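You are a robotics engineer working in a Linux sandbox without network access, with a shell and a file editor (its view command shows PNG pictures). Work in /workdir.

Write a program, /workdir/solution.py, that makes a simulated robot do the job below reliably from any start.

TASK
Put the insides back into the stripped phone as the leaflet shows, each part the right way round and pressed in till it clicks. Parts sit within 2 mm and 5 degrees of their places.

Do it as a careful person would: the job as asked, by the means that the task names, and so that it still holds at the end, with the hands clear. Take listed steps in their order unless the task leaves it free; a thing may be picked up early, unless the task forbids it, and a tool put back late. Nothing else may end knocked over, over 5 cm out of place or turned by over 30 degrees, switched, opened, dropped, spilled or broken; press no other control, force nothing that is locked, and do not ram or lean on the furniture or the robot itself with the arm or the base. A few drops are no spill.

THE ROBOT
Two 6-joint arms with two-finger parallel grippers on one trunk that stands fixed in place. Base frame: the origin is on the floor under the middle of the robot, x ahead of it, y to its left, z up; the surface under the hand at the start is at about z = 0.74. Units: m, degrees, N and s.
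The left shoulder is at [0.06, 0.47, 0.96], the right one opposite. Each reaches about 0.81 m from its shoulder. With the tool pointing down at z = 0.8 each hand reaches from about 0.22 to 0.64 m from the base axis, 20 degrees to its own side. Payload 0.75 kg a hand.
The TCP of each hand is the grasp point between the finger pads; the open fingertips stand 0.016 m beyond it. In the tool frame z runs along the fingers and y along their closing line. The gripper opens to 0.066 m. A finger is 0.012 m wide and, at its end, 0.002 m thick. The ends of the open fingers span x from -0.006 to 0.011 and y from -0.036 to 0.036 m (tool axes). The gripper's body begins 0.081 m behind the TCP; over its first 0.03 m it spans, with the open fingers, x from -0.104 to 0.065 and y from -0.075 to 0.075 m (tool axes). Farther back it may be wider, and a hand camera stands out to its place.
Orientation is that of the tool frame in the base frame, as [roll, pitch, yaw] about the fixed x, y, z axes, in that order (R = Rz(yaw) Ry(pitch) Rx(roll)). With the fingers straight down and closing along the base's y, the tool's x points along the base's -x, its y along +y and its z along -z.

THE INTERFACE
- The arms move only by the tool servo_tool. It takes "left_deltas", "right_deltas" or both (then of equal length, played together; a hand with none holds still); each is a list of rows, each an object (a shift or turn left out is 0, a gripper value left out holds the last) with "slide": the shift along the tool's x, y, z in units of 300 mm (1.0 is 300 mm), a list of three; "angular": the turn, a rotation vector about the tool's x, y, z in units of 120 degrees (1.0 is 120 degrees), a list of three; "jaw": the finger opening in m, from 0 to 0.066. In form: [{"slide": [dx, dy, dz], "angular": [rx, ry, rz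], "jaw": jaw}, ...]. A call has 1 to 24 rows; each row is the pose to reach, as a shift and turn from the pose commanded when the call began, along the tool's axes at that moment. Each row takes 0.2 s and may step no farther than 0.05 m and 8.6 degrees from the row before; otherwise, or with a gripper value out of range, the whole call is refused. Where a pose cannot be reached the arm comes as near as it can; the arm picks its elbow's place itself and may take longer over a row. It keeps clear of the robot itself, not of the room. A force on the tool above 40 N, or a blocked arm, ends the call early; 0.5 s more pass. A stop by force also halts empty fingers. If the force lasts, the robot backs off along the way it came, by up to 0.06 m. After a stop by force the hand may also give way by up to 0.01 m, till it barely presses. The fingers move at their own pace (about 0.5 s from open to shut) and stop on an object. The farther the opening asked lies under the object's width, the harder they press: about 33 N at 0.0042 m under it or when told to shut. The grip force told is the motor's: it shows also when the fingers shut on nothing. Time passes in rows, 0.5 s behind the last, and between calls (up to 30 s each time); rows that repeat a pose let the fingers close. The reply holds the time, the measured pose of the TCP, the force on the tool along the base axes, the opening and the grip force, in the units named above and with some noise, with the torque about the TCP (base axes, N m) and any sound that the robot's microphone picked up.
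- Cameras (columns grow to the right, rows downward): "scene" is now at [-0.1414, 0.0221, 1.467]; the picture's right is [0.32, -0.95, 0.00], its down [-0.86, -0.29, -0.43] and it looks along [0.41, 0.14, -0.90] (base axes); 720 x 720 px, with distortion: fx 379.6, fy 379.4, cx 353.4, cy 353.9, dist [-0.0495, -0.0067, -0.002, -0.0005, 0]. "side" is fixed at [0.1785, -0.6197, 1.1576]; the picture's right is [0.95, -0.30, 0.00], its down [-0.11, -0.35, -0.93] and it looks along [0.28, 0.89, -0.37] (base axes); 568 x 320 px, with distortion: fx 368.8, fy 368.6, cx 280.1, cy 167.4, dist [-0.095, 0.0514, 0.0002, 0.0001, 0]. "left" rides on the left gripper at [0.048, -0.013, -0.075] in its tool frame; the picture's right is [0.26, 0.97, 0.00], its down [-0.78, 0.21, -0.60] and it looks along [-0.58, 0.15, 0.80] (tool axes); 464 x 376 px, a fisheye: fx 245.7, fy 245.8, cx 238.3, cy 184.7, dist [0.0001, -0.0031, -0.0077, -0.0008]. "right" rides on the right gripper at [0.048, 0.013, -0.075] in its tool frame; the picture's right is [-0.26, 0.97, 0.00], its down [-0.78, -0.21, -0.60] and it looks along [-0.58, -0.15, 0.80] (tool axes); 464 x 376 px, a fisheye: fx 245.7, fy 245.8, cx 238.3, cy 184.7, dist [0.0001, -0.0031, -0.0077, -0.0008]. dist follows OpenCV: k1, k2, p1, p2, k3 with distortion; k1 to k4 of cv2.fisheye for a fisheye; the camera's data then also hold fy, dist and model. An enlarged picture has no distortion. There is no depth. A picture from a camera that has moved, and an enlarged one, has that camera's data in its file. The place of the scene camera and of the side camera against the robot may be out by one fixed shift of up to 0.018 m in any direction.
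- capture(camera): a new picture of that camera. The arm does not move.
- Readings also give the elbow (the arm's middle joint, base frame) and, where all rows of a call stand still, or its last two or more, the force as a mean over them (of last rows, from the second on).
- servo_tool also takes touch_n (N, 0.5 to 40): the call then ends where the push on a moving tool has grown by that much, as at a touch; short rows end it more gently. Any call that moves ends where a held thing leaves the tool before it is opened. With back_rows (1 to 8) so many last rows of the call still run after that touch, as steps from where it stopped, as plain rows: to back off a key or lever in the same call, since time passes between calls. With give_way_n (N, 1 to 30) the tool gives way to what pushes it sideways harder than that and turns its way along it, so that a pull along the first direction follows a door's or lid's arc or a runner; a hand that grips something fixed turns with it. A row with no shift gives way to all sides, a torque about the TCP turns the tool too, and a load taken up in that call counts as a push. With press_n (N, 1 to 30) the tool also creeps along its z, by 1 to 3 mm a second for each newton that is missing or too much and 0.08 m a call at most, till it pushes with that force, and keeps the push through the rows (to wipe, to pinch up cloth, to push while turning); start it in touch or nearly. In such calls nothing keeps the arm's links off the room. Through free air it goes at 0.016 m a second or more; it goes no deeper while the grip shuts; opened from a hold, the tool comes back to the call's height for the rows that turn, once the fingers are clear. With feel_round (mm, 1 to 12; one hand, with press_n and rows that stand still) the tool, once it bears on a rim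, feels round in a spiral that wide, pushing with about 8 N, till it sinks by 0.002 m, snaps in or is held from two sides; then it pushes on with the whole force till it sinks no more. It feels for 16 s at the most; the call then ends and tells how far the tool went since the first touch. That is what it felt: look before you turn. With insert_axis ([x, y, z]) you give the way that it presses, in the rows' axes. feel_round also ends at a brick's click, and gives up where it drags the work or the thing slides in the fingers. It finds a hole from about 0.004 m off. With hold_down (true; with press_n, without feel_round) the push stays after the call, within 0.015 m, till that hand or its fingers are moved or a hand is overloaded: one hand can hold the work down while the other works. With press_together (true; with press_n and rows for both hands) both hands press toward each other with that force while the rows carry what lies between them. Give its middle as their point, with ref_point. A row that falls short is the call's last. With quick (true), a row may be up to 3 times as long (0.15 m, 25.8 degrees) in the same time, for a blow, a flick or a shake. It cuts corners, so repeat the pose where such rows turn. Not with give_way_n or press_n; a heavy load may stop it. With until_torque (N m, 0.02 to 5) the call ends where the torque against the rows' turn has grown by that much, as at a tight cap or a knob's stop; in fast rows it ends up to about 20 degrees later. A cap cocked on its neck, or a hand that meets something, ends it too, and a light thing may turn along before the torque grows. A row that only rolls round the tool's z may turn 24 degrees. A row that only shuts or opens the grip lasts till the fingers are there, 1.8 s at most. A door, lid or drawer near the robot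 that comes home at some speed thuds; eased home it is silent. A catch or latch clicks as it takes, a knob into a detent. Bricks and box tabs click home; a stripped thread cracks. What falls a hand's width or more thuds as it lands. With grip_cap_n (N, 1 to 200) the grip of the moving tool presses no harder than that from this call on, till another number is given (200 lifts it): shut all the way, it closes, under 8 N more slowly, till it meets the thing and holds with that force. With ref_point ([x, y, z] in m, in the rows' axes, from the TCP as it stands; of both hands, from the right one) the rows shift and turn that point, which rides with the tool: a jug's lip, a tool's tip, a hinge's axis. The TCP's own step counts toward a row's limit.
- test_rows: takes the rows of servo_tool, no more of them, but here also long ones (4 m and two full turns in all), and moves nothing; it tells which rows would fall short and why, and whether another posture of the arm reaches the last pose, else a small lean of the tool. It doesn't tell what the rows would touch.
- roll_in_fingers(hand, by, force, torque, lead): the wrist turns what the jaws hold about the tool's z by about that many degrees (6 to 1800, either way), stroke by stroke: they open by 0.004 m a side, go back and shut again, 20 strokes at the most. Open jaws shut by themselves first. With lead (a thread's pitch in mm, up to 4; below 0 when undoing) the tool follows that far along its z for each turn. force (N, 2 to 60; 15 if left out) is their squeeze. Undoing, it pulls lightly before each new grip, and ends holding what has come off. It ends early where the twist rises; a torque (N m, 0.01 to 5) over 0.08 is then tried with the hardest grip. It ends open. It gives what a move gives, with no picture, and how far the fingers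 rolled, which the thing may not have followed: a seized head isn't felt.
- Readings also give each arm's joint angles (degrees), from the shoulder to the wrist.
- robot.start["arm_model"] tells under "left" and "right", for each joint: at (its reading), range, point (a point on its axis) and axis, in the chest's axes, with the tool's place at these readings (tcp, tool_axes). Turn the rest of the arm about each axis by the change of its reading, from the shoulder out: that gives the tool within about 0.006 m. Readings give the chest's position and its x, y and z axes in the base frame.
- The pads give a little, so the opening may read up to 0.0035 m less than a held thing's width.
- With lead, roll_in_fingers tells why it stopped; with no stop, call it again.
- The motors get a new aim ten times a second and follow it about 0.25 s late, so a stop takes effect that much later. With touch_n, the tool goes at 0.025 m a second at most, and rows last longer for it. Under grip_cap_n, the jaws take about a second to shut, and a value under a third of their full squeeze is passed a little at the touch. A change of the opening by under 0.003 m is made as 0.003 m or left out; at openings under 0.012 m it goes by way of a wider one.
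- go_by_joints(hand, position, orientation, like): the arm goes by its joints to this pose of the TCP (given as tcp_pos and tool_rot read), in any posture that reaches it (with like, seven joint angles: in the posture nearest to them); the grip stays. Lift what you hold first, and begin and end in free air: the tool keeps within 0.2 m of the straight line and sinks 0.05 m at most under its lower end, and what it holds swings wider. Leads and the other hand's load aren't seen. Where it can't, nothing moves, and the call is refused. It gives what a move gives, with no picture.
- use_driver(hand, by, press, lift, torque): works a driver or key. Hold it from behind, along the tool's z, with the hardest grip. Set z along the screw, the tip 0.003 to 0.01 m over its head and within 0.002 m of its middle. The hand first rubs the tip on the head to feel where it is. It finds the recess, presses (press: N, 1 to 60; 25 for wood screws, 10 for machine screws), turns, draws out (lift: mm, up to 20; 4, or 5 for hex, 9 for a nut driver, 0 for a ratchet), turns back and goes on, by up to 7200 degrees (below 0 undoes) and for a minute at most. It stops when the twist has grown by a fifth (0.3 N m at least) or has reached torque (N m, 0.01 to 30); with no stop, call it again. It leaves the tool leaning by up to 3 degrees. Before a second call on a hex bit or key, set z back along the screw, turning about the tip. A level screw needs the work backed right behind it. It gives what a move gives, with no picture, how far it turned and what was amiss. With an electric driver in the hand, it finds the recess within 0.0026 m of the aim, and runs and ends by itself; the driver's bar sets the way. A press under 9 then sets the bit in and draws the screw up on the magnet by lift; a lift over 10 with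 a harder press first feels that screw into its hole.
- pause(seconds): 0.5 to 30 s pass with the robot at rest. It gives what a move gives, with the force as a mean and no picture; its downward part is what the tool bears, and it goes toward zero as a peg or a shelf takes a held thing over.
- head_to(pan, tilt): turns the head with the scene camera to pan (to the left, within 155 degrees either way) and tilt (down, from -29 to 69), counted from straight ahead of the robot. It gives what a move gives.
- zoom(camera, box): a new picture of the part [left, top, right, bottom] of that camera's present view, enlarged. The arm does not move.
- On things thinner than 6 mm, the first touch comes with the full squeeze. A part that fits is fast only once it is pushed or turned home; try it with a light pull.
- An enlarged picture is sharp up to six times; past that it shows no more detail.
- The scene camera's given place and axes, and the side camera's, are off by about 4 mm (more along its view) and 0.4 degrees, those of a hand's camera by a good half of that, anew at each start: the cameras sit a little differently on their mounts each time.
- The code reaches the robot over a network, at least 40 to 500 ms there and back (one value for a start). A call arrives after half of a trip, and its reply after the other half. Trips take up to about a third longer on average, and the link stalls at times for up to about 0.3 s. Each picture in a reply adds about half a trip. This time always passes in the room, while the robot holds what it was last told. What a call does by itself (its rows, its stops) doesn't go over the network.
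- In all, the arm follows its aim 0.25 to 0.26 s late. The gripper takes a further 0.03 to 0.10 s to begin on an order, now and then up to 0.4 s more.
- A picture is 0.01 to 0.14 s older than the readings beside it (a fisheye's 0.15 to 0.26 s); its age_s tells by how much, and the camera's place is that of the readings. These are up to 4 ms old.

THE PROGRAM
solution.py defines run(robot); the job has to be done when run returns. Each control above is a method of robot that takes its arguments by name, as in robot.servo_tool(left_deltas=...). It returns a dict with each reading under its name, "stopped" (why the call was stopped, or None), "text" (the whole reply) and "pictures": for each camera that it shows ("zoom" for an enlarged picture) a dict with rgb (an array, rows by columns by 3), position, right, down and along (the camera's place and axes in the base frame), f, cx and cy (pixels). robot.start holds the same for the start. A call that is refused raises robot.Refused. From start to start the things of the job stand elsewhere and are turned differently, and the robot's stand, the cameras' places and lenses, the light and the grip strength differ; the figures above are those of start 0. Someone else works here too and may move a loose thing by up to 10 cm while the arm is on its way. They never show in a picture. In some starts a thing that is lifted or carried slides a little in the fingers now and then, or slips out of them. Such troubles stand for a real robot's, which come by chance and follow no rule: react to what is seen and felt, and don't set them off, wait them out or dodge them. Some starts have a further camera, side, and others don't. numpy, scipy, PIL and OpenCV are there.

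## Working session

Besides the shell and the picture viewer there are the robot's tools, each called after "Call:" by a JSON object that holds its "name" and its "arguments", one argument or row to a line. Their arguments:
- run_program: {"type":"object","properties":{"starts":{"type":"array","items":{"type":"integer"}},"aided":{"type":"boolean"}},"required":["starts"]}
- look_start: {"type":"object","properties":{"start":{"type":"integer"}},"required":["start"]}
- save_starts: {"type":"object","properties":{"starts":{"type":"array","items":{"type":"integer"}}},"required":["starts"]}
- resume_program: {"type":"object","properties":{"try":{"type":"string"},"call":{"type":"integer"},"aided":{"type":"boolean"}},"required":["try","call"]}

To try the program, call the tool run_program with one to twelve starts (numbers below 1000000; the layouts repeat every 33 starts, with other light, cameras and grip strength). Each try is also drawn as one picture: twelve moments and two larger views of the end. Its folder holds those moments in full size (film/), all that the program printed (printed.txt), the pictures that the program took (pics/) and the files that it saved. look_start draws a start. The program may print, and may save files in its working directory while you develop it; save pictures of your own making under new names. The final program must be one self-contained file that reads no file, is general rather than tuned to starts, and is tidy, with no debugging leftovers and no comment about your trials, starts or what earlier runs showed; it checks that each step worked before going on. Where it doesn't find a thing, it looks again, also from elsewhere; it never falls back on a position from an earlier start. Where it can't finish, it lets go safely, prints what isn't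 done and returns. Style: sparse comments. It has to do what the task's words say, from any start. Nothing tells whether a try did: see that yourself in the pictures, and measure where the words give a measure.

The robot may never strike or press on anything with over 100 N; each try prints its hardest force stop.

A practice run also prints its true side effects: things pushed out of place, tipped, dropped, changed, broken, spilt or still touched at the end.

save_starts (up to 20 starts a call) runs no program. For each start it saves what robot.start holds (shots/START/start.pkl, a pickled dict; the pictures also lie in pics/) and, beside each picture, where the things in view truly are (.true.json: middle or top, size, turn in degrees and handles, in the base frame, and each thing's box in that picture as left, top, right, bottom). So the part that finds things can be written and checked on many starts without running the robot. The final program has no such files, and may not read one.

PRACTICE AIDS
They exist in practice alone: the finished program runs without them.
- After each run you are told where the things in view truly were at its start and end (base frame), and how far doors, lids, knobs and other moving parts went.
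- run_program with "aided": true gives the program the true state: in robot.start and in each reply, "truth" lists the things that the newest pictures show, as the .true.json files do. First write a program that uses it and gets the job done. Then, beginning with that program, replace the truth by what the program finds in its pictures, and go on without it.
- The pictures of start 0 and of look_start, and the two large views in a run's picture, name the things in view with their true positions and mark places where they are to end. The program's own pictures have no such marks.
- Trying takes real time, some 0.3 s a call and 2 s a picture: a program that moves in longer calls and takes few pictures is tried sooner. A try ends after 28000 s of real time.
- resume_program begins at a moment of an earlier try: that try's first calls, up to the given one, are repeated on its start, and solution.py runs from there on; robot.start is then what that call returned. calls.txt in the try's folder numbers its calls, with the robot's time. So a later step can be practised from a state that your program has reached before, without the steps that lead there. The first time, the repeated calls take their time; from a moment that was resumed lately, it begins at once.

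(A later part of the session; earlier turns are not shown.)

```bash
cd /workdir && cat src/a_geom.py src/b_models.py src/c_vision.py
```

```text
"""Refits the thirteen parts of a stripped phone in the leaflet's order.

Lengths are in mm and poses are 4 x 4 matrices.  The arms' readings are too coarse for the pockets,
so every grasp and every placing is aimed by fitting edge models to enlarged hand-camera pictures.
"""
import itertools
from contextlib import suppress

import cv2
import numpy as np
from scipy.spatial.transform import Rotation

inv = np.linalg.inv
norm = np.linalg.norm


def pose(p=(0, 0, 0), R=None):
    T = np.eye(4)
    T[:3, 3] = p
    if R is not None:
        T[:3, :3] = R
    return T


def rot(v):
    return cv2.Rodrigues(np.array(v, float))[0]


def rotvec(R):
    return Rotation.from_matrix(R[:3, :3]).as_rotvec()


def flat(x=0.0, y=0.0, z=0.0, yaw=0.0):
    return pose((x, y, z), rot((0, 0, np.radians(yaw))))


def yaw_of(T):
    return np.degrees(np.arctan2(T[1, 0] - T[0, 1], T[0, 0] + T[1, 1]))


def tilt_of(T):
    return np.degrees(np.arccos(np.clip(T[2, 2], -1, 1)))


def apply(T, P):
    return np.asarray(P, float) @ T[:3, :3].T + T[:3, 3]


def twist(T):
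    return np.r_[T[:3, 3], rotvec(T)]


def untwist(d):
    return pose(d[:3], rot(d[3:]))


def miss(T, U, point=(0, 0, 0)):
    """The shift of a point and the turn, in degrees, that lead from pose U to pose T."""
    return np.r_[apply(T, point) - apply(U, point), np.degrees(rotvec(T @ inv(U)))]


def levelled(T, z=None):
    return flat(*T[:2, 3], T[2, 3] if z is None else z, yaw_of(T))


def near(T, U, distance, angle):
    return norm((T - U)[:2, 3]) < distance and norm(miss(T, U)[3:]) < angle


def wrap(angle):
    return (angle + 180) % 360 - 180


def corners(w, h, z=0.0):
    return np.array([(a * w / 2, b * h / 2, z) for a, b in ((-1, -1), (1, -1), (1, 1), (-1, 1))])


ORANGE, GOLD, BLACK, GLASS = (230, 125, 40), (200, 160, 50), (45, 42, 45), (55, 55, 110)
STEEL, GREY, WHITE = (175, 170, 180), (130, 128, 132), (205, 198, 198)


def plug(y, w, h, z):
    return [(0, y, w, h, 0, z, z, ORANGE), (0, y, 0.61 * w, 0.65 * h, 0, z + 0.15, z + 0.2, GOLD)]


def grille(y, w, count, z):
    return [(0, y + 1.81 * i, w, 0.86, 0, z, z, GREY) for i in range(count)]


def camera_module(w, h, top, colour, lens):
    return [(0, 0, w, h, 1, 0.25, top - 1.15, colour), (0, 2, lens, lens, lens, top - 0.65, top - 0.3, BLACK),
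            (0, 2, 0.567 * lens, 0.567 * lens, lens, top + 0.15, top + 0.15, GLASS)
            ] + plug(2 - h / 2, 0.69 * w, 3.27, top - 0.85)


# Each part is a stack of slabs (x, y, width, length, corner radius, foot, top, colour), its body first.
SHAPES = {
    "main board": [(0, 0, 34, 46, 1, 1.1, 1.95, (40, 110, 65)), (-4, -12, 18, 11, 0.3, 3.4, 3.5, STEEL),
                   (3, 8, 14, 14, 0.3, 2.1, 3.35, BLACK), (12.5, -12, 3, 11, 0, 3.5, 3.5, GOLD),
                   (-11, 17, 7, 3, 0, 3.5, 3.5, GOLD)],
    "charging board": [(0, 0, 11, 54, 1, 1.1, 1.85, (45, 80, 150)), (0, -17, 5, 5, 0.3, 2.25, 3.15, BLACK),
                       (1.5, 0, 8, 9, 0.3, 3.25, 3.3, STEEL), (-2, 18, 3, 9, 0, 3.3, 3.3, GOLD)],
    "earpiece": [(0, 0, 9, 22, 1, 0.4, 4.45, BLACK)] + plug(8.2, 6.2, 4.4, 4.65) + grille(-8, 5.35, 6, 4.6),
    "front camera": camera_module(9, 16, 5, (170, 50, 40), 7.3),
    "main camera": camera_module(15, 18, 7, (150, 145, 155), 11.33),
    "wide camera": camera_module(13, 18, 6.5, (170, 135, 40), 10.5),
    "zoom camera": camera_module(12, 18, 6.5, WHITE, 9.7),
    "loudspeaker": [(0, 0, 13, 34, 1, 0.6, 3.35, BLACK)] + plug(14.15, 9, 4.4, 3.6) + grille(-14.1, 7.8, 10, 3.55),
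    "vibration motor": [(0, 0, 13, 24, 1, 0.25, 3.2, WHITE)] + plug(-9.2, 8.95, 4.35, 3.45),
    "battery": [(0, 0, 67.8, 57.8, 2, 0.8, 3.7, BLACK), (-28, 0, 10, 56, 1, 4.25, 4.3, (230, 190, 40))],
    "board shield": [(0, 0, 32, 44, 1.5, 0.9, 1.3, STEEL), (-7, -10, 12, 18, 1, 1.5, 1.5, BLACK)],
    "speaker cover": [(0, 0, 25, 56, 2, 0.9, 1.25, GREY), (6, -17, 8, 14, 1, 1.4, 1.4, GOLD)],
    "charging coil": [(0, 0, 46, 46, 5, 0.2, 1.0, BLACK), (0, 0, 40.85, 40.85, 41, 1.15, 1.15, ORANGE),
                      (0, 0, 20.9, 20.9, 21, 1.2, 1.2, BLACK), (-19, -17, 6, 8, 0, 1.15, 1.15, ORANGE)],
}

# The leaflet's order, and each part's place in the phone's frame.
PLACES = {
    "main board": (-45, -9.5), "charging board": (67, 0), "front camera": (-68.5, -22), "earpiece": (-68.5, 1),
    "main camera": (-65, 24.5), "wide camera": (-49, 24.5), "zoom camera": (-34.5, 24.5),
    "vibration motor": (53, 19), "loudspeaker": (53, -15), "battery": (9.5, 0),
    "charging coil": (9.5, 0), "speaker cover": (59.7, 0), "board shield": (-45, -9.5),
}
COVERS = {"charging coil": 7.3, "speaker cover": 6.6, "board shield": 6.6}
FLOOR, RIBS, RIM = 3.0, 4.8, 7.5
MAT, PLATE, PEDESTAL = -20.0, -15.3, -7.0
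REST_SIZES = ((150, 250), (150, 180))
DECK = (380, 1500, 838)  # the plate that bears the arms, in the base frame
LET_GO = 3.3
PROUD = 1.2
DROP = 3.1
HEADROOM = 1.3


def body(name):
    """A part's width, length and the height of its sides."""
    slab = SHAPES[name][0]
    return slab[2], slab[3], max(slab[6], 1.5)


def height(name):
    return max(slab[6] for slab in SHAPES[name])


def seat(name):
    return flat(*PLACES[name], COVERS.get(name, FLOOR))


def hull(name):
    return np.vstack([corners(*body(name)[:2], z) for z in (0, height(name))])


def lowest(name, W):
    return apply(W, hull(name))[:, 2].min()
class Edges:
    """Points along a model's edges, with the colour step expected from inside to outside.

    `side` is 1 where a point shows only if the wall over it faces the camera, -1 where it shows only
    if the wall under it faces away, and 0 where it always shows.
    """

    def __init__(self, point, along, out, step, side):
        self.point, self.along, self.out, self.step, self.side = point, along, out, step, side

    def fields(self):
        return self.point, self.along, self.out, self.step, self.side

    def __len__(self):
        return len(self.point)

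    def __getitem__(self, keep):
        return Edges(*(a[keep] for a in self.fields()))

    def moved(self, T):
        R = T[:3, :3]
        return Edges(apply(T, self.point), self.along @ R.T, self.out @ R.T, self.step, self.side)

    @staticmethod
    def join(many):
        return Edges(*(np.concatenate(a) for a in zip(*(e.fields() for e in many))))

    @staticmethod
    def round(slab, z, spacing, step=(0, 0, 0), side=0):
        x, y, w, h, r = slab[:5]
        if r >= w / 2:
            n = max(12, int(np.pi * round(w) / spacing))
            a = np.arange(n) * 2 * np.pi / n
            out = np.c_[np.cos(a), np.sin(a), 0 * a]
            point = out * w / 2
        else:
            point, out = [], []
            for nx, ny in ((1, 0), (0, 1), (-1, 0), (0, -1)):
                length = (h if nx else w) - 2 * max(r, 0.3)
                n = max(2, int(round(length) / spacing))
                for t in ((np.arange(n) + 0.5) / n - 0.5) * length:
                    point.append((nx * w / 2 - ny * t, ny * h / 2 + nx * t, 0))
                    out.append((nx, ny, 0))
            point, out = np.array(point), np.array(out, float)
        return Edges(point + (x, y, z), np.cross((0, 0, 1), out), out,
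                     np.tile(np.array(step, float), (len(out), 1)), np.full(len(out), side))


def tint(change):
    """A relative change of colour, with its brightness, which gloss and shade upset, counting less."""
    return change - 0.7 * change.mean(-1, keepdims=True)


def hidden_by(box, T, points, eye):
    """Which points the box (low corner, high corner) at pose T hides from the eye."""
    back = inv(T)
    p = apply(back, points)
    d = apply(back, eye) - p
    d[np.abs(d) < 1e-9] = 1e-9
    a, b = (np.array(box[0]) - p) / d, (np.array(box[1]) - p) / d
    near, far = np.minimum(a, b).max(1), np.maximum(a, b).min(1)
    return (near < far) & (far > 0)


class View:
    """An enlarged, undistorted picture; `free` marks the pixels that no finger covers."""

    def __init__(self, picture):
        self.rgb = np.asarray(picture["rgb"])
        self.f, self.centre = picture["f"], np.array([picture["cx"], picture["cy"]])
        self.image = cv2.GaussianBlur(self.rgb.astype(np.float32), (0, 0), 0.7)
        self.free = np.ones(self.rgb.shape[:2], np.uint8)

    def pixels(self, P):
        return self.f * P[..., :2] / np.maximum(P[..., 2:], 1.0) + self.centre

    def cover(self, P, margin):
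        hull = cv2.convexHull(np.clip(self.pixels(P), -2e4, 2e4).round().astype(np.int32))
        cv2.fillConvexPoly(self.free, hull, 0)
        cv2.polylines(self.free, [hull], True, 0, 2 * int(margin) + 1)

    def shows(self, uv):
        rows, cols = self.free.shape
        u, v = uv.round().astype(int).T
        inside = (u > 3) & (v > 3) & (u < cols - 4) & (v < rows - 4)
        return inside & (self.free[np.clip(v, 0, rows - 1), np.clip(u, 0, cols - 1)] > 0)


class Scan:
    """The picture's colour steps across each visible edge point, within `reach` mm of it."""

    def __init__(self, view, edges, T, reach):
        P = apply(T, edges.point)
        keep = view.shows(view.pixels(P)) & (P[:, 2] > 10)
        keep &= edges.side * ((edges.out @ T[:3, :3].T) * P).sum(1) <= 0
        self.view, self.index, self.edges = view, np.flatnonzero(keep), edges[keep]
        if not len(self.index):
            return
        e = self.edges.moved(T)
        self.uv = view.pixels(e.point)
        t = view.pixels(e.point + 0.1 * e.along) - self.uv
        t /= norm(t, axis=1, keepdims=True) + 1e-12
        n = t[:, ::-1] * (1, -1)
        self.normal = n * np.sign(((view.pixels(e.point + 0.1 * e.out) - self.uv) * n).sum(1))[:, None]
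        self.scale = view.f / np.median(e.point[:, 2])
        self.half = int(reach * self.scale) + 3
        across = np.arange(-self.half - 1, self.half + 2)
        grid = self.uv[:, None] + self.normal[:, None] * across[None, :, None]
        colour = sum(cv2.remap(view.image, (grid + k * t[:, None]).astype(np.float32), None, cv2.INTER_CUBIC,
                               borderMode=cv2.BORDER_REPLICATE) for k in (-1.6, 0, 1.6)) / 3
        slope = (colour[:, 2:] - colour[:, :-2]) / 2
        size = norm(slope, axis=2)
        change = tint(slope / (colour[:, 1:-1] + 25))
        agrees = (change * e.step[:, None]).sum(2) >= 0.1 * norm(change, axis=2) * norm(e.step, axis=1)[:, None]
        agrees &= view.shows(grid[:, 1:-1].reshape(-1, 2)).reshape(size.shape)
        a, b, c = size[:, :-2], size[:, 1:-1], size[:, 2:]
        peak = np.where((b > a) & (b >= c) & agrees[:, 1:-1] & (b > 1.5), b, 0)
        best = np.argsort(-peak, axis=1)[:, :6]
        offset = across[2:-2] + np.clip(0.5 * (a - c) / np.minimum(a - 2 * b + c, -1e-6), -0.5, 0.5)
        self.offset = np.take_along_axis(offset, best, 1)
        strength = np.take_along_axis(peak, best, 1)
        self.strength = strength ** 2 / (strength ** 2 + 25) * (strength / (strength[:, :1] + 1e-6)) ** 0.5

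    def shift(self, T):
        """How far each point has moved across its edge (px) at pose T, and the Jacobian of that."""
        P = apply(T, self.edges.point)
        g = np.c_[self.normal, -(self.normal * P[:, :2]).sum(1) / P[:, 2]] * (self.view.f / P[:, 2:]) @ T[:3, :3]
        return ((self.view.pixels(P) - self.uv) * self.normal).sum(1), np.c_[g, np.cross(self.edges.point, g)]

    def nearest(self, shift, sigma):
        gap = self.offset - shift[:, None]
        weight = self.strength * np.exp(-0.5 * (gap / max(sigma * self.scale, 0.8)) ** 2)
        k = weight.argmax(1)[:, None]
        return np.take_along_axis(gap, k, 1)[:, 0], np.take_along_axis(weight, k, 1)[:, 0]


class Fit:
    """The pose of an edge model in the camera.

    `slack` says how far (mm, degrees) it may be expected to lie from T along its own axes.
    """

    def __init__(self, views, edges, T, reach, slack):
        prior, hold = T, np.diag(np.r_[slack[:3], np.radians(slack[3:])] ** -2.0)
        self.T, self.quality, self.info = T, 0.0, 0 * hold
        while True:
            scans = [s for s in (Scan(v, edges, T, reach) for v in views) if len(s.index)]
            if not scans:
                return
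            last = reach <= 0.5
            for sigma in np.geomspace(reach / 2, 0.07 if last else reach / 7, 6):
                info, pull = hold.copy(), hold @ twist(inv(T) @ prior)
                for scan in scans:
                    shift, J = scan.shift(T)
                    gap, weight = scan.nearest(shift, sigma)
                    weight /= (0.7 + 0.08 * scan.scale) ** 2 + 4 * ((sigma - 0.07) * scan.scale) ** 2
                    info += J.T @ (J * weight[:, None])
                    pull += J.T @ (gap * weight)
                T = T @ untwist(np.linalg.solve(info, pull))
            if last:
                break
            reach = max(reach / 2.5, 0.5)
        weight = np.concatenate([scan.nearest(scan.shift(T)[0], 0.12)[1] for scan in scans])
        self.T, self.quality, self.info = T, np.tanh(3 * weight).sum() / (len(weight) + 10), info - hold


def candidates(view, edges, T, radius, turn, cell, scales, count):
    """Likely poses of a model in the camera, within `radius` mm of T in its plane.

    `turn` is a list of turns to try, or the widest turn, in degrees.
    """
    level, eye = np.median(edges.point[:, 2]), inv(T)[:3, 3]
    size = int(1.25 * norm(edges.point[:, :2], axis=1).max() / cell) + 4
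    half = size + int(radius / cell) + 1
    K = np.array([[view.f, 0, view.centre[0]], [0, view.f, view.centre[1]], [0, 0, 1]])
    H = K @ np.c_[cell * T[:3, :2], apply(T, (-half * cell, -half * cell, level))]
    blurred = cv2.GaussianBlur(view.image, (0, 0), 0.4 * cell * view.f / norm(eye))
    top, free = (cv2.warpPerspective(a, H, (2 * half + 1,) * 2, flags=cv2.WARP_INVERSE_MAP | cv2.INTER_LINEAR)
                 for a in (blurred, view.free))
    slope = cv2.Sobel(top, -1, 1, 0) + 1j * cv2.Sobel(top, -1, 0, 1)
    slope = tint(slope / (top + 25))
    slope *= cv2.erode(free, np.ones((5, 5)))[..., None] / np.hypot(norm(slope, axis=2, keepdims=True), 0.25)
    doubled = np.dstack([slope, (slope ** 2).sum(2)]).astype(np.complex64)
    planes = [cv2.GaussianBlur(a, (0, 0), 0.6) for a in (doubled.real, doubled.imag)]
    stride = np.degrees(2.4 / size)
    if np.isscalar(turn):
        turn = stride * np.arange(-round(turn / stride), round(turn / stride) + 1)
    found = []
    for yaw in turn:
        e = edges.moved(flat(yaw=yaw))
        e = e[e.side * (e.out * (e.point - eye)).sum(1) <= 0]
        at = e.point + (eye - e.point) * ((level - e.point[:, 2]) / (eye[2] - e.point[:, 2]))[:, None]
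        out = e.out[:, :1] + 1j * e.out[:, 1:2]
        value = np.c_[e.step / (norm(e.step, axis=1, keepdims=True) + 1e-9) * out, out ** 2]
        for scale in scales:
            stencil = np.zeros((2 * size + 1, 2 * size + 1, 4), np.complex64)
            u, v = np.clip(np.round(at[:, :2] * scale / cell).astype(int) + size, 0, 2 * size).T
            np.add.at(stencil, (v, u), value / len(e))
            match = sum(cv2.matchTemplate(a, b.copy(), cv2.TM_CCORR)
                        for a, b in zip(planes, (stencil.real, stencil.imag)))
            v, u = np.nonzero(match == cv2.dilate(match, np.ones((5, 5))))
            for k in np.argsort(-match[v, u])[:count]:
                found.append((match[v[k], u[k]], *(np.array([u[k], v[k]]) + size - half) * cell, yaw, scale))
    best = []
    for c in sorted(found, reverse=True):
        if len(best) < count and all(np.hypot(c[1] - b[1], c[2] - b[2]) > 3 * cell or abs(wrap(c[3] - b[3])) > 3 * stride
                                     for b in best):
            best.append(c)
    poses = [T @ flat(x, y, level, yaw) for _, x, y, yaw, _ in best]
    return [pose(P[:3, 3] / b[4], P[:3, :3]) @ flat(z=-level) for P, b in zip(poses, best)]
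```

```bash
cd /workdir && cat src/c_wmodels.py src/d_arm.py
```

```text
def score(fit):
    return fit.score


class Model:
    """A thing's edges, the boxes (low corner, high corner) that it fills, and its patches of colour."""

    def __init__(self, edges, boxes=(), patches=()):
        self.edges, self.boxes, self.patches = Edges.join(edges), boxes, patches
        self.radius, self.plain = norm(self.edges.point[:, :2], axis=1).max(), len(patches) == 1

    def hidden(self, points, T, others):
        eye, hidden = inv(T)[:3, 3], np.zeros(len(points), bool)
        for model, at in [(self, T), *others]:
            for box in model.boxes:
                hidden |= hidden_by(box, inv(T) @ at, points, eye)
        return hidden

    def visible(self, T, others=()):
        alone, among = (~self.hidden(self.edges.point, T, things) for things in ((), others))
        return self.edges[among if among.sum() > 0.45 * alone.sum() else alone]

    def discolourings(self, view, T):
        for points, colour in self.patches:
            uv = view.pixels(apply(T, points[~self.hidden(points, T, ())]))
            u, v = uv[view.shows(uv)].round().astype(int).T
            if len(u):
                yield np.log((view.rgb[v, u] + 25.0) / np.add(colour, 25))

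    def likeness(self, view, T):
        """How well the patches' colours agree with the picture, whatever the light: from 0 to 1."""
        seen = list(self.discolourings(view, T))
        if seen and self.plain:
            return np.mean(1 / (1 + (norm(tint(seen[0]), axis=1) / 0.5) ** 4))
        if len(seen) < 2:
            return 0.5 if self.patches else 1.0
        off = np.array([np.median(patch, axis=0) for patch in seen])
        off -= off.mean(0)
        off -= 0.5 * off.mean(1, keepdims=True)
        return 1 / (1 + (off ** 2).mean() / 0.06)

    def find(self, views, T, radius, turn=8, others=(), scales=(1.0,), slack=(10, 0.1), count=4):
        """The best fit within `radius` mm of T; `slack` is how loosely its height and tilt are held."""
        cell = max(self.radius / 40, 0.5, norm(T[:3, 3]) / views[0].f)
        starts = [(T, 0.5), (T, 1.2), (T, min(radius, 3))]
        if radius > 3:
            found = candidates(views[0], self.visible(T, others), T, radius, turn, cell, scales, count)
            starts = starts[1:2] + [(S, 2.4 * cell) for S in found]
        fits = [Fit(views, self.visible(S, others), S, reach, (10, 10, *slack, slack[1], 10)) for S, reach in starts]
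        for fit in fits:
            fit.score = fit.quality * self.likeness(views[0], fit.T)
        return max(fits, key=score)


def outside(slab, points):
    """How far points lie outside a slab's outline."""
    r = min(slab[4], slab[2] / 2)
    d = np.abs(points[:, :2] - slab[:2]) - np.divide(slab[2:4], 2) + r
    return norm(np.maximum(d, 0), axis=1) + np.minimum(d.max(1), 0) - r


def part_model(name):
    slabs = SHAPES[name]
    spacing = np.clip(max(slabs[0][2:4]) / 45, 0.5, 1)
    grid = np.mgrid[-8:9, -8:9, :1].reshape(3, -1).T / 18
    edges, boxes, patches = [], [], []
    for i, slab in enumerate(slabs):
        x, y, w, h, r, foot, top, colour = slab
        under = [s for s in slabs[:i] if np.all(2 * np.abs(np.subtract(s[:2], (x, y))) + (w, h) <= s[2:4])]
        step = tint(np.log(np.add(under[-1][7], 25) / np.add(colour, 25))) if under else (0, 0, 0)
        edges += [Edges.round(slab, foot, spacing, step, 1), Edges.round(slab, top, spacing, step, -1)]
        half = np.array([w, h]) / 2 - 0.3 * min(r, w / 2) - 0.05
        if top - foot > 0.5:
            edges.append(Edges.round(slab, top + (0.3 if top - foot > 2 else -0.2), spacing, side=1))
        if top - foot > 0.5 or i == 0:
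            boxes.append(((*((x, y) - half), foot), (*((x, y) + half), top - 0.05)))
        points = grid * (w, h, 0) + (x, y, top)
        depth = np.min([-outside(slab, points)] + [outside(s, points) for s in slabs[i + 1:]], axis=0)
        if depth.max() > 0.9 or len(slabs) == 1:
            patches.append((points[depth > min(0.6 * depth.max(), 1.5)], colour))
    return Model(edges, boxes, patches)


def postures(name):
    """Keys for the ways in which a part can lie; on its back, a side or an end it is modelled as a plain block."""
    _, _, w, h, r, foot, top, colour = SHAPES[name][0]
    slabs = {(name, "back"): (w, h, r, height(name) - top, height(name) - foot)}
    for face, length, tall in (("side", h, w), ("end", w, h)):
        if tall < 4 * height(name):
            slabs[name, face] = (top - foot + 0.5, length, 0.4, 0.25, tall - 0.25)
    for key, slab in slabs.items():
        SHAPES[key] = [(0, 0, *slab, colour)]
    return [name, *slabs]


def phone_model(holder):
    """The frame has a little play in its holder, so the holder helps only to find it."""
    edges = [Edges.round((*at, *np.add(SHAPES[name][0][2:4], 0.75), 0), RIBS, 1, (1, 1, 1))
             for name, at in PLACES.items() if name not in COVERS]
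    edges += [Edges.round((0, 0, 147.86, 68.86, 4), z, 1, (-2, 1, 0), side) for z, side in ((RIM, 1), (RIBS, -1))]
    edges += [Edges.round((0, 0, 152, 74, 6), RIM, 1, (1, -1.3, 0))]
    if holder:
        edges += [Edges.round((0, 0, 189.5, 111.6, 6), -0.5, 3)]
        for a in (-1, 1):
            edges += [Edges.round((55 * a, 44.2 * b, 23.8, 11.4, 1), 5, 1, (-1, 0, 0.3)) for b in (-1, 1)]
            edges += [Edges.round((83 * a, 0, 11.8, 39.9, 1), 5, 1, (-1, 0, 0.3)),
                      Edges.round((107.4 * a, 0, 9.2, 9.2, 9), -14, 1, (-1, -1, -1))]
    return Model(edges, [((-75.9, -36.9, 0), (75.9, -34.6, 7.4)), ((-75.9, 34.6, 0), (75.9, 36.9, 7.4)),
                         ((-75.9, -36.9, 0), (-74.1, 36.9, 7.4)), ((74.1, -36.9, 0), (75.9, 36.9, 7.4)),
                         ((-94, -54, -20), (94, 54, -1))])


def finger(side, opening, up):
    """A finger's section at a height over its tip: inner near, inner far, outer far and outer near corner."""
    inner, outer = opening / 2 - 0.09 + 0.097 * up, opening / 2 + 1.58 + 0.464 * up
    near, far = -5 - 0.185 * up, 5 + 0.353 * up
    return np.array([(near, inner, up), (far, inner, up), (far, outer, up), (near, outer, up)]) * (1, side, 1)


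def finger_edges(opening):
    edges = []
    for s in (-1, 1):
        low, high, inward = finger(s, opening, 0), finger(s, opening, 22), (0, -s, 0.097)
        for a, b, out, side, n in ((low[3], high[3], (-1, s, 0), 0, 22), (low[0], low[3], (-1, 0, -1), 0, 3),
                                   (low[0], low[1], inward, 1, 16), (low[1], high[1], inward, 1, 22),
                                   (low[0], high[0], inward, -1, 22)):
            edges.append(Edges(np.linspace(a, b, n + 2)[1:-1], np.tile((b - a) / norm(b - a), (n, 1)),
                               np.tile(np.array(out, float), (n, 1)), np.ones((n, 3)), np.full(n, side)))
    return Edges.join(edges)


POSTURES = {name: postures(name) for name in PLACES}
PARTS = {name: part_model(name) for name in SHAPES}
PHONE, FRAME = phone_model(True), phone_model(False)
RESTS = [Model([Edges.round((0, 0, *size, 8), 0, 2.5, (-1, -1, -1))]) for size in REST_SIZES]
TIP = pose((4, 0, 16), np.diag([-1.0, 1, -1]))
JOINTS = [0, 1, 3, 4, 5, 6]
BAND = np.radians([0.15, 0.85, 0.25, 0.13, 0.17, 0.18])
MARGIN = np.radians([1.5, 0.3, 1.5, 1.5, 1.5, 1.5])
STIFFNESS = 1000 * np.array([250, 220, 330, 80, 125, 40])  # N mm per radian


class Setback(Exception):
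    """A step didn't work."""


def turn(axis, u, v):
    return np.arctan2(axis @ np.cross(u, v), u @ v - (axis @ u) * (axis @ v))


class Chain:
    """An arm's kinematics, out to the tip frame: between the fingertips, z up the fingers, y across."""

    def __init__(self, model, chest):
        self.at, self.range = np.radians(model["at"])[JOINTS], np.radians(model["range"])[JOINTS]
        self.point = apply(chest, 1000 * np.array(model["point"])[JOINTS])
        self.axis = np.array(model["axis"])[JOINTS] @ chest[:3, :3].T
        self.axis /= norm(self.axis, axis=1, keepdims=True)
        axes = Rotation.from_matrix(np.transpose(model["tool_axes"])).as_matrix()
        self.home = chest @ pose(1000 * np.array(model["tcp"]), axes) @ TIP
        self.shoulder, self.wrist = self.point[1], apply(inv(self.home), self.point[4])
        self.length = norm(self.point[2] - self.shoulder) + norm(self.point[4] - self.point[2])

    def links(self, q):
        T, axes, points = np.eye(4), [], []
        for axis, point, angle in zip(self.axis, self.point, q - self.at):
            axes.append(T[:3, :3] @ axis)
            points.append(apply(T, point))
            R = rot(axis * angle)
            T = T @ pose(point - R @ point, R)
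        return T @ self.home, np.array(axes), np.array(points)

    def solve(self, T, offsets=0.0):
        """Joint angles for a tip pose, or None where it is out of reach."""
        a, upper, fore = self.axis, self.point[2] - self.shoulder, self.point[4] - self.point[2]
        w = apply(T, self.wrist) - self.shoulder
        bend = (w @ w - upper @ upper - fore @ fore) / (2 * norm(upper) * norm(fore))
        if abs(bend) > 0.975:
            return None
        d = np.zeros(6)
        d[0] = turn(a[0], upper + fore, w)
        d[2] = np.arccos(bend) - turn(a[2], upper, fore)
        d[1] = turn(a[1], upper + rot(a[2] * d[2]) @ fore, rot(-a[0] * d[0]) @ w)
        R = (rot(a[0] * d[0]) @ rot(a[1] * d[1]) @ rot(a[2] * d[2])).T @ T[:3, :3] @ self.home[:3, :3].T
        d[4] = np.arccos(np.clip(a[3] @ R @ a[5], -1, 1)) - turn(a[4], a[3], a[5])
        d[3] = turn(a[3], rot(a[4] * d[4]) @ a[5], R @ a[5])
        d[5] = turn(a[5], a[4], (rot(a[3] * d[3]) @ rot(a[4] * d[4])).T @ R @ a[4])
        q = np.radians(wrap(np.degrees(self.at + d - offsets)))
        return q if np.all((q > self.range[:, 0] + MARGIN) & (q < self.range[:, 1] - MARGIN)) else None


class Arm(Chain):
    """Drives the readings to a pose, allowing for the band within which each joint sticks."""

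    def __init__(self, robot, hand):
        start = robot.start
        super().__init__(start["arm_model"][hand],
                         pose(1000 * np.array(start["chest position"]), np.transpose(start["chest axes"])))
        self.robot, self.hand = robot, hand
        self.sag, self.band = np.radians([0, 1.2, 0.25, 0, 0.05, 0]), BAND
        self.extra, self.clicks = np.zeros(6), 0
        self.read(start)
        self.aim = self.q - self.sag

    def read(self, reply):
        def value(name):
            return np.array(reply[f"{self.hand}_{name}"], float)

        self.reply, self.angles, self.force = reply, value("joint angles"), value("ft_force")
        self.clicks += any(line.startswith("heard") and ("snap" in line or "click" in line)
                           for line in reply.get("text", "").splitlines())
        self.still = False
        self.width, self.squeeze = 1000 * value("gripper_width"), value("gripper_force")
        tcp = pose(1000 * value("tcp_pos"), Rotation.from_euler("xyz", value("tool_rot"), degrees=True).as_matrix())
        q = np.radians(self.angles[JOINTS])
        T, axes, points = self.links(q)
        T = T @ inv(TIP)
        J = np.vstack([np.cross(axes, T[:3, 3] - points).T, np.degrees(axes.T), np.degrees(np.eye(6))])
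        off = np.r_[(tcp - T)[:3, 3], np.degrees(rotvec(tcp @ inv(T))), np.zeros(6)]
        self.q = q + np.linalg.lstsq(J, off, rcond=None)[0]
        self.tip = self.links(self.q)[0]

    def command(self, aim, wanted):
        T, before = self.links(aim)[0] @ inv(TIP), self.q
        like = self.angles.copy()
        like[JOINTS] = np.degrees(aim)
        try:
            self.read(self.robot.go_by_joints(
                hand=self.hand, position=(T[:3, 3] / 1000).tolist(), like=like.tolist(),
                orientation=Rotation.from_matrix(T[:3, :3]).as_euler("xyz", degrees=True).round(4).tolist()))
        except self.robot.Refused as refusal:
            raise Setback(str(refusal)) from refusal
        if self.reply["stopped"]:
            self.aim = self.q
            raise Setback(self.reply["stopped"])
        self.aim, moved, way = aim, self.q - before, np.sign(wanted)
        slid = moved * way > np.radians([0.015, 0.08, 0.06, 0.06, 0.06, 0.08])
        self.extra = np.where(slid, 0, np.clip(self.extra * way, 0, 0.007) + 0.3 * BAND) * way
        if np.abs(moved).max() < 0.1:
            off = (self.q - aim - self.sag + way * self.band) * slid
            self.sag += 0.08 * off
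            self.band = np.clip(self.band - 0.08 * way * off, 0.5 * BAND, 2 * BAND)

    def step(self, change):
        """Moves the joints by `change`, holding the idle ones in the middle of their bands."""
        way, centred = np.sign(change), self.q + change - self.sag
        aim = centred + way * (self.band + np.maximum(self.extra * way, 0))
        if not change[1::2].any():
            # A command that keeps the last one's orientation lands with much less scatter.
            keep = self.links(self.aim)[0]
            if np.any(np.abs(self.turned(centred, keep) - centred) > np.radians([1, 0.35, 1, 0.12, 1, 0.2])):
                keep = self.links(centred)[0]
            kept = self.turned(aim, keep)
            aim = kept if np.abs(kept - aim).max() < 0.026 else aim
        self.command(aim, change)

    def turned(self, q, T):
        q = q.copy()
        for _ in range(3):
            now, axes, _ = self.links(q)
            q[1::2] += np.linalg.solve(axes[1::2].T, rotvec(T @ inv(now)))
        return q

    def nudge(self, T, within, point=(0, 0, 0)):
        """One step toward T by the joints that are worth unsticking for it."""
        _, axes, points = self.links(self.q)
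        J = np.vstack([np.cross(axes, apply(self.tip, point) - points).T, np.degrees(axes.T)]) / np.c_[within]
        error = miss(T, self.tip, point) / within
        best, lowest = None, np.inf
        for code in range(1, 64):
            free = (code >> np.arange(6)) & 1 > 0
            change = np.zeros(6)
            change[free] = np.linalg.lstsq(J[:, free], error, rcond=None)[0]
            left = np.abs(J @ change - error)
            cost = (0.3 * left @ left + 30 * max(left.max() - 0.85, 0) + 30 * change @ change
                    + 0.1 * free.sum() + free[1::2].any() + free[1])
            if cost < lowest:
                best, lowest = change, cost
        self.step(best)
```

```bash
cd /workdir && cat src/e_hand.py src/f_plan.py
```

```text
CLEAR = 34.0
PALM = np.array([(x, y, z) for x, half, z in ((108, 30, 97), (30, 75, 85), (-60, 75, 80), (-60, 45, 115), (-60, 45, 150),
                                              (-55, 45, 220), (55, 45, 220)) for y in (-half, 0, half)])


def spread(*groups):
    """A covariance from groups of deviations, each three lengths and then angles."""
    return np.diag(np.concatenate([np.r_[group[:3], np.radians(group[3:])] for group in groups]) ** 2)


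# The readings' errors: the phone's pose, the six joints' zeros and the tip's pose; and their share that varies.
DOUBT = spread([12, 12, 12, 0.3, 0.3, 1] + 6 * [2], [2, 2, 2, 0.5, 0.5, 0.5])
PLAY = spread([0] * 6 + [0.05, 0.05, 0.05, 0.2, 0.05, 0.2], [0.4, 0.4, 0.4, 0.2, 0.2, 0.1])


def camera_pose(picture):
    axes = np.c_[picture["right"], picture["down"], picture["along"]]
    return pose(1000 * np.array(picture["position"]), Rotation.from_matrix(axes).as_matrix())


class Hand(Arm):
    """An arm with its camera, commanded in the phone's frame; sightings correct its readings."""

    def __init__(self, robot, hand):
        super().__init__(robot, hand)
        self.lens = robot.start["pictures"][hand]
        self.mount, self.calibrated = inv(self.tip) @ camera_pose(self.lens), False
        self.frame, self.local, self.errors, self.doubt = np.eye(4), np.eye(4), np.zeros(18), DOUBT
        self.load = np.zeros((1, 3))

    def placed(self, q, errors):
        return untwist(errors[:6]) @ inv(self.frame) @ self.links(q + errors[6:12])[0] @ untwist(errors[12:]) @ self.local

    def joints(self, T):
        errors = self.errors
        return self.solve(self.frame @ inv(untwist(errors[:6])) @ T @ inv(untwist(errors[12:]) @ self.local), errors[6:12])

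    @property
    def place(self):
        return self.placed(self.q, self.errors)

    @property
    def camera(self):
        return self.place @ self.mount

    @property
    def holding(self):
        return self.width > 1.5 and self.squeeze > 4

    def slopes(self, W):
        """How a landmark at W seems to shift with each of the errors."""
        back = inv(self.place) @ W
        return 1e4 * np.array([twist(inv(W) @ self.placed(self.q, self.errors + d) @ back) for d in 1e-4 * np.eye(18)]).T

    def learn(self, W, seen, noise):
        """A Kalman update from a landmark at W; gives False where the sighting isn't credible."""
        J, off = self.slopes(W), twist(inv(seen) @ W)
        weight = inv(J @ (self.doubt + PLAY) @ J.T + noise)
        if off @ weight @ off > 60:
            return False
        self.errors = self.errors + self.doubt @ J.T @ weight @ off
        self.local = untwist((PLAY @ J.T @ weight @ off)[12:])
        self.doubt = self.doubt - self.doubt @ J.T @ weight @ J @ self.doubt + 0.1 * PLAY
        return True

    def correct(self, T):
        self.local = self.local @ inv(self.place) @ T

    def outward(self, point):
        out = (point - apply(inv(self.frame), self.shoulder)) * (1, 1, 0)
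        return out / norm(out)

    def attainable(self, T, point=(0, 0, 0), spare=0.0, leans=range(55), sideways=False):
        """T, leant about a point of the tool as far as the arm needs, with that lean and the joints."""
        centre = apply(T, point)
        out = self.outward(centre)
        axis = np.cross(T[:3, 1] * np.sign(T[:3, 1] @ out) if sideways else out, (0, 0, 1))
        excess = norm(apply(self.frame @ T, self.wrist) - self.shoulder) - self.length
        for lean in (lean for lean in leans if 6 * lean + 10 > excess):
            U = pose(centre, rot(np.radians(lean) * axis)) @ pose(-centre) @ T
            q = self.joints(pose(spare * out) @ U)
            if q is not None:
                return U, lean, q
        raise Setback("out of reach")

    def lifted(self, T, height=CLEAR):
        """T, raised till the hand and its load are clear of everything."""
        points = apply(T, np.vstack([PALM, self.load, np.zeros(3)]))
        deck = DECK[2] + 15 - self.frame[2, 3]
        floor = np.where(apply(self.frame, points)[:, 0] < DECK[0] / 2 + 15, max(deck, height), height)
        return flat(z=max(np.max(floor - points[:, 2]), 0)) @ T

    def overlooking(self, point, side, lean):
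        """A pose from which the camera looks down on a point."""
        x, y, _ = -self.outward(point)
        T = flat(*point, np.degrees(np.arctan2(y, x)) + side) @ flat(-25, 0, 75)
        return self.attainable(T, (25, 0, -75), 15, range(lean, 55, 3))[0]

    def go(self, T, within=3.0):
        T, _, q = self.attainable(T)
        for _ in range(4):
            if np.abs(miss(T, self.place)).max() < within:
                break
            self.step(q - self.q)

    def settle(self, T, within, point=(0, 0, 0)):
        """Creeps to T and leaves the joints slack there; tells whether something in the way bears the hand."""
        T, stalls, slack, clicks = self.links(self.attainable(T, point)[2])[0], 0, False, self.clicks
        for left in range(48, 0, -1):
            error = miss(T, self.tip, point)
            there = np.all(np.abs(error) < np.multiply(within, 1 + 0.2 * slack))
            if not there and stalls <= 3 and left > 2 and self.clicks == clicks:
                self.nudge(T, np.array(within), point)
                high = miss(T, self.tip, point)[2] < min(error[2] + 0.15, -within[2])
                stalls, slack = stalls + 1 if high and self.extra[1] > 0 else 0, False
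            elif not slack:
                self.step(np.zeros(6))
                slack = True
            else:
                self.rest()
        return stalls > 3

    def rise(self, height=CLEAR):
        T = self.lifted(self.place, height)
        if T[2, 3] > self.place[2, 3] + 4:
            self.step(np.radians([0, -0.05, 0, 0, 0, 0]))
            self.go(T)

    def sweep(self, goal):
        """Goes by the joints, in short legs that keep over everything."""
        legs = 1 + int(np.max(np.abs(goal - self.q) / (0.4, 0.25, 0.35, 0.5, 0.4, 1.1)))
        for q in np.linspace(self.q, goal, legs + 1)[1:-1]:
            T = self.placed(q, self.errors)
            q[1] -= (self.lifted(T, CLEAR + 6) - T)[2, 3] / norm(((self.frame @ T)[:3, 3] - self.shoulder)[:2])
            self.step(q - self.q)
        self.step(goal - self.q)

    def travel(self, T):
        self.rise()
        self.local = np.eye(4)
        T, _, goal = self.attainable(self.lifted(self.attainable(self.lifted(T))[0]))
        self.sweep(goal)
        self.go(T)

    def rest(self):
        if not self.still:
            self.read(self.robot.pause(seconds=0.5))
            self.still = True

    def jaw(self, opening, squeeze=15):
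        rows = [{"jaw": float(np.clip(opening, 0, 66)) / 1000}] * (1 if opening > self.width else 2)
        self.read(self.robot.servo_tool(**{f"{self.hand}_deltas": rows}, grip_cap_n=squeeze))

    def let_go(self, opening):
        self.jaw(opening)
        self.load = np.zeros((1, 3))

    def view(self, points):
        """An enlarged picture round points given in the camera's frame."""
        r = np.hypot(points[:, 0], points[:, 1]) + 1e-9
        uv = points[:, :2] * (np.arctan2(r, points[:, 2]) / r)[:, None] * self.lens["f"]
        uv += self.lens["cx"], self.lens["cy"]
        low = np.clip(uv.min(0), (30, 0), (390, 290))
        high = np.clip(uv.max(0), low + 36, (440, 340))
        return View(self.robot.zoom(camera=self.hand, box=[int(a) for a in (*low, *high)])["pictures"]["zoom"])

    def look(self, points):
        """A view of points in the phone's frame, with the fingers masked."""
        self.rest()
        view = self.view(apply(inv(self.camera), points))
        for side in (-1, 1):
            outline = np.vstack([finger(side, self.width, up) for up in (0, 65)])
            view.cover(apply(inv(self.mount), outline), 2 + 0.003 * view.f)
        return view

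    def calibrate(self, stations):
        """Finds the camera's place against the fingertips from their outlines, before several backgrounds."""
        T, views, widths = inv(self.mount), [], []
        around = np.vstack([corners(20, 18, -6), corners(20, 26, 24)])
        for station in stations:
            self.travel(station)
            self.rest()
            views += [self.view(apply(T @ flat(0, side * self.width / 2), around)) for side in (-1, 1)]
            widths.append(self.width)
        fit = max((Fit(views, finger_edges(np.mean(widths)), T @ flat(x, y, z), 3, (5, 5, 5, 0.1, 0.1, 0.1))
                   for x in (-2, 2) for y in (-2, 2) for z in (-6, -1, 4)), key=lambda fit: fit.quality)
        if fit.quality < 0.5:
            raise Setback("the fingertips aren't to be seen")
        self.mount = inv(fit.T)

    def feel(self, depth=20):
        """Sinks till something bears the hand."""
        T, stalls = self.place, 0
        while stalls < 2 and self.place[2, 3] > T[2, 3] - depth:
            z = self.place[2, 3]
            self.step(self.attainable(flat(z=z - 1.5 - T[2, 3]) @ T)[2] - self.q)
            stalls = stalls + 1 if self.place[2, 3] > z - 0.3 else 0

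    def touch(self, T, point):
        """Sets a point of the tool down at pose T; gives the aim that holds it there, and the aim's change per N."""
        self.settle(flat(z=1.7) @ T, (0.6, 0.6, 0.8, 1.5, 1.5, 3), point)
        self.step(self.attainable(flat(z=-0.5) @ T, point)[2] - self.q)
        tip, axes, points = self.links(self.q)
        levers = np.cross(axes, apply(tip, point) - points) @ self.frame[:3, :3]
        return self.q - self.sag, levers / np.c_[STIFFNESS]

    def push(self, T, point):
        """Bears straight down, harder till it clicks."""
        clicks, (rest, give) = self.clicks, self.touch(T, point)
        for force in range(8, 40, 3):
            if self.clicks > clicks or norm(self.force) > 34:
                break
            self.command(rest - force * give[:, 2], np.zeros(6))
        self.command(rest - 4 * give[:, 2], np.zeros(6))

    def drag(self, T, point, shift):
        """Bears down lightly and draws what lies under the point along by `shift`."""
        clicks, (rest, give) = self.clicks, self.touch(T, point)
        spring = inv(give.T @ (give * np.c_[STIFFNESS]))[:2, :2]
        force = np.array([0, 0, self.band[1] / give[1, 2] - 3])
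        self.command(rest + give @ force, np.zeros(6))
        goal = apply(self.place, point)[:2] + shift
        for _ in range(25):
            left = goal - apply(self.place, point)[:2]
            if left @ shift < 0.1 * norm(shift) or norm(force[:2]) > 16 or self.clicks > clicks:
                break
            pull = spring @ left * min(0.8 / norm(left), 2)
            force[:2] += pull * min(1.2 / norm(pull), 1)
            self.command(rest + give @ force, np.zeros(6))
        self.command(self.q - self.sag, np.zeros(6))


class Head:
    """The scene camera."""

    def __init__(self, robot):
        self.robot, self.lens, self.frame = robot, robot.start["pictures"]["scene"], np.eye(4)

    @property
    def camera(self):
        return inv(self.frame) @ camera_pose(self.lens)

    def face(self, point):
        x, y, z = apply(self.frame, point) - camera_pose(self.lens)[:3, 3]
        self.robot.head_to(pan=float(np.degrees(np.arctan2(y, x))),
                           tilt=float(min(np.degrees(np.arctan2(-z, np.hypot(x, y))), 68)))
        self.lens = self.robot.capture(camera="scene")["pictures"]["scene"]

    def look(self, points):
        P = apply(inv(self.camera), points)
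        uv = self.lens["f"] * P[:, :2] / P[:, 2:] + (self.lens["cx"], self.lens["cy"])
        size = np.array(np.shape(self.lens["rgb"])[1::-1])
        low = np.clip(uv.min(0), 0, size - 60)
        high = np.clip(uv.max(0), low + 50, size - 1)
        return View(self.robot.zoom(camera="scene", box=[int(a) for a in (*low, *high)])["pictures"]["zoom"])


def sight(eye, model, W, radius, views=None, others=(), **options):
    """Looks for a thing within `radius` mm of the pose W; gives the best fit, with its pose and score."""
    views = views or [eye.look(apply(W, corners(*[1.5 * model.radius + 2 * radius + 8] * 2)))]
    back = inv(eye.camera)
    fit = model.find(views, back @ W, radius, others=[(other, back @ T) for other, T in others], **options)
    fit.pose = eye.camera @ fit.T
    return fit


def along_sight(eye, W, z):
    """W, moved along the line of sight to the height z."""
    ray = (W - eye.camera)[:3, 3]
    return pose(ray * (z - W[2, 3]) / ray[2]) @ W
def block(name, W, berth=0):
    return W, *np.add(body(name)[:2], 2 * berth), W[2, 3] + height(name) + berth


# What the hand must keep out of, as (pose, width, length, top); the last stands for all behind the mat.
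FIXTURES = [(flat(), 178, 100, RIBS), (flat(), 190, 112, -0.5), (flat(), 244, 26, -13), (flat(), 3000, 3000, MAT),
            *[(flat(0, 35.7 * side), 152, 2.6, RIM) for side in (-1, 1)],
            *[(flat(75 * side), 2.1, 74, RIM) for side in (-1, 1)], (flat(0, 650), 3000, 1000, 300)]


def overlap(points, obstacles, margin):
    """How far points have to be raised to clear the obstacles; negative where there is room under them."""
    depth = -np.inf
    for T, w, h, top in obstacles:
        local = np.abs((points - T[:3, 3]) @ T[:3, :3])
        inside = (local[:, 0] < w / 2 + margin) & (local[:, 1] < h / 2 + margin)
        if inside.any():
            depth = max(depth, top - points[inside, 2].min())
    return depth


def hand_overlap(T, span, gap, obstacles):
    """The same for a hand at T whose fingers open by `gap` from `span`."""
    up, along, across = np.meshgrid([0, 1, 2, 4, 7, 12, 20, 30], np.linspace(0, 1, 7), np.linspace(0, 1, 4))
    inner, outer = span / 2 + 0.1 * up, (span + gap) / 2 + 1.6 + 0.47 * up
    points = np.stack([-5 - 0.19 * up + along * (10 + 0.54 * up), inner + across * (outer - inner), up], -1)
    fingers = np.vstack([points.reshape(-1, 3) * (1, side, 1) for side in (-1, 1)])
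    return max(overlap(apply(T, fingers), obstacles, 0.3), overlap(apply(T, PALM), obstacles, 15) + 4)


class Grasp:
    """A way to hold a part; it leans away from the hand's camera, about the line of closing."""

    def __init__(self, name, yaw, lean, share):
        w, h, self.top = body(name)
        self.name, self.yaw, self.lean = name, yaw, lean
        self.span, length = (h, w) if yaw % 180 == 0 else (w, h)
        self.offset = share * np.clip(length / 2 - 6, 0, 26)
        self.level = self.top - (3.2 if name in COVERS else 2.4) - max(lean - 20, 0) / 40
        self.cost = (max(lean - 10, 0) / 20) ** 2 + abs(lean - 10) / 100 + (self.offset / 20) ** 2
        corner = (self.offset + max(5 - lean / 6, 1), 0, 0)
        self.low = flat(yaw=yaw) @ pose(corner, rot((0, np.radians(lean), 0))) @ flat(-5)


SKEWS = (0, 2, 4, 6, 8, 10, 13, 16, 20, 25, 30)


def strain(q):
    """A cost for postures in which the arm is hard to steer: elbow or wrist nearly straight, roll at its end."""
    return (max(0.85 - q[2], 0) / 0.35) ** 2 + 4 * max(0.45 - abs(q[4]), 0) + 5 * (abs(q[5]) > 2.85)


class Move:
    """One hand's carrying of a part from `start` to `goal`, with a cost for how awkward it is."""

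    def __init__(self, hand, grasp, start, goal, obstacles):
        self.hand, self.grasp, self.target = hand, grasp, goal
        taking, skew, first = hand.attainable(start @ grasp.low, spare=4, leans=SKEWS, sideways=True)
        uneven = grasp.span * np.sin(np.radians(skew))
        low = flat(z=-uneven / 2) @ inv(start) @ taking
        giving, tilt, last = hand.attainable(goal @ low, inv(low)[:3, 3], 4, SKEWS, sideways=True)
        self.goal = giving @ inv(low)
        self.cost = (grasp.cost + (skew + tilt) * (0.1 + grasp.span / 100) + strain(first) + strain(last)
                     + 0.5 * (abs(first[5] - last[5]) > 3.3))
        wanted = hand_overlap(goal @ low, grasp.span, LET_GO, obstacles) + HEADROOM
        options = []
        for gap in (min(10, 66 - grasp.span), 5, 2.5):
            least = hand_overlap(start @ low, grasp.span - 2.4, gap + 2.4, obstacles)
            level = max(min(max(wanted, 0.3), grasp.level), least + 0.1)
            cost = (10 - gap) / 10 + max(level - grasp.level, 0) ** 2 + 20 * (level > grasp.top - 0.8)
            fall = (0.1 if goal[2, 3] > 0 or goal[2, 2] < 0.9 else 0.02) * max(wanted - level * goal[2, 2], 0) ** 2
            options.append((cost + fall, gap, level, level < least + 0.7))
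        cost, self.gap, level, self.grounded = min(options)
        self.cost += cost + (level > grasp.level) * grasp.span / 40
        self.T = flat(z=level) @ low
        self.leeway = np.clip(grasp.top - level - 1.5, 1.3, 2) if self.grounded else 0.7


def best_move(hands, name, start, goal, obstacles, limit, failed=(), yaws=(0, 90, 180, 270)):
    """The cheapest move that costs less than `limit`, or None."""
    best = None
    grasps = [Grasp(name, *way) for way in itertools.product(yaws, range(0, 51, 5), (0, 0.5, 1))]
    for grasp, hand in itertools.product(sorted(grasps, key=lambda grasp: grasp.cost), hands):
        if 3 < grasp.span < 60 and grasp.cost < limit:
            with suppress(Setback):
                move = Move(hand, grasp, start, goal, obstacles)
                move.cost += failed.count((hand, grasp.yaw))
                if move.cost < limit:
                    best, limit = move, move.cost
    return best
```

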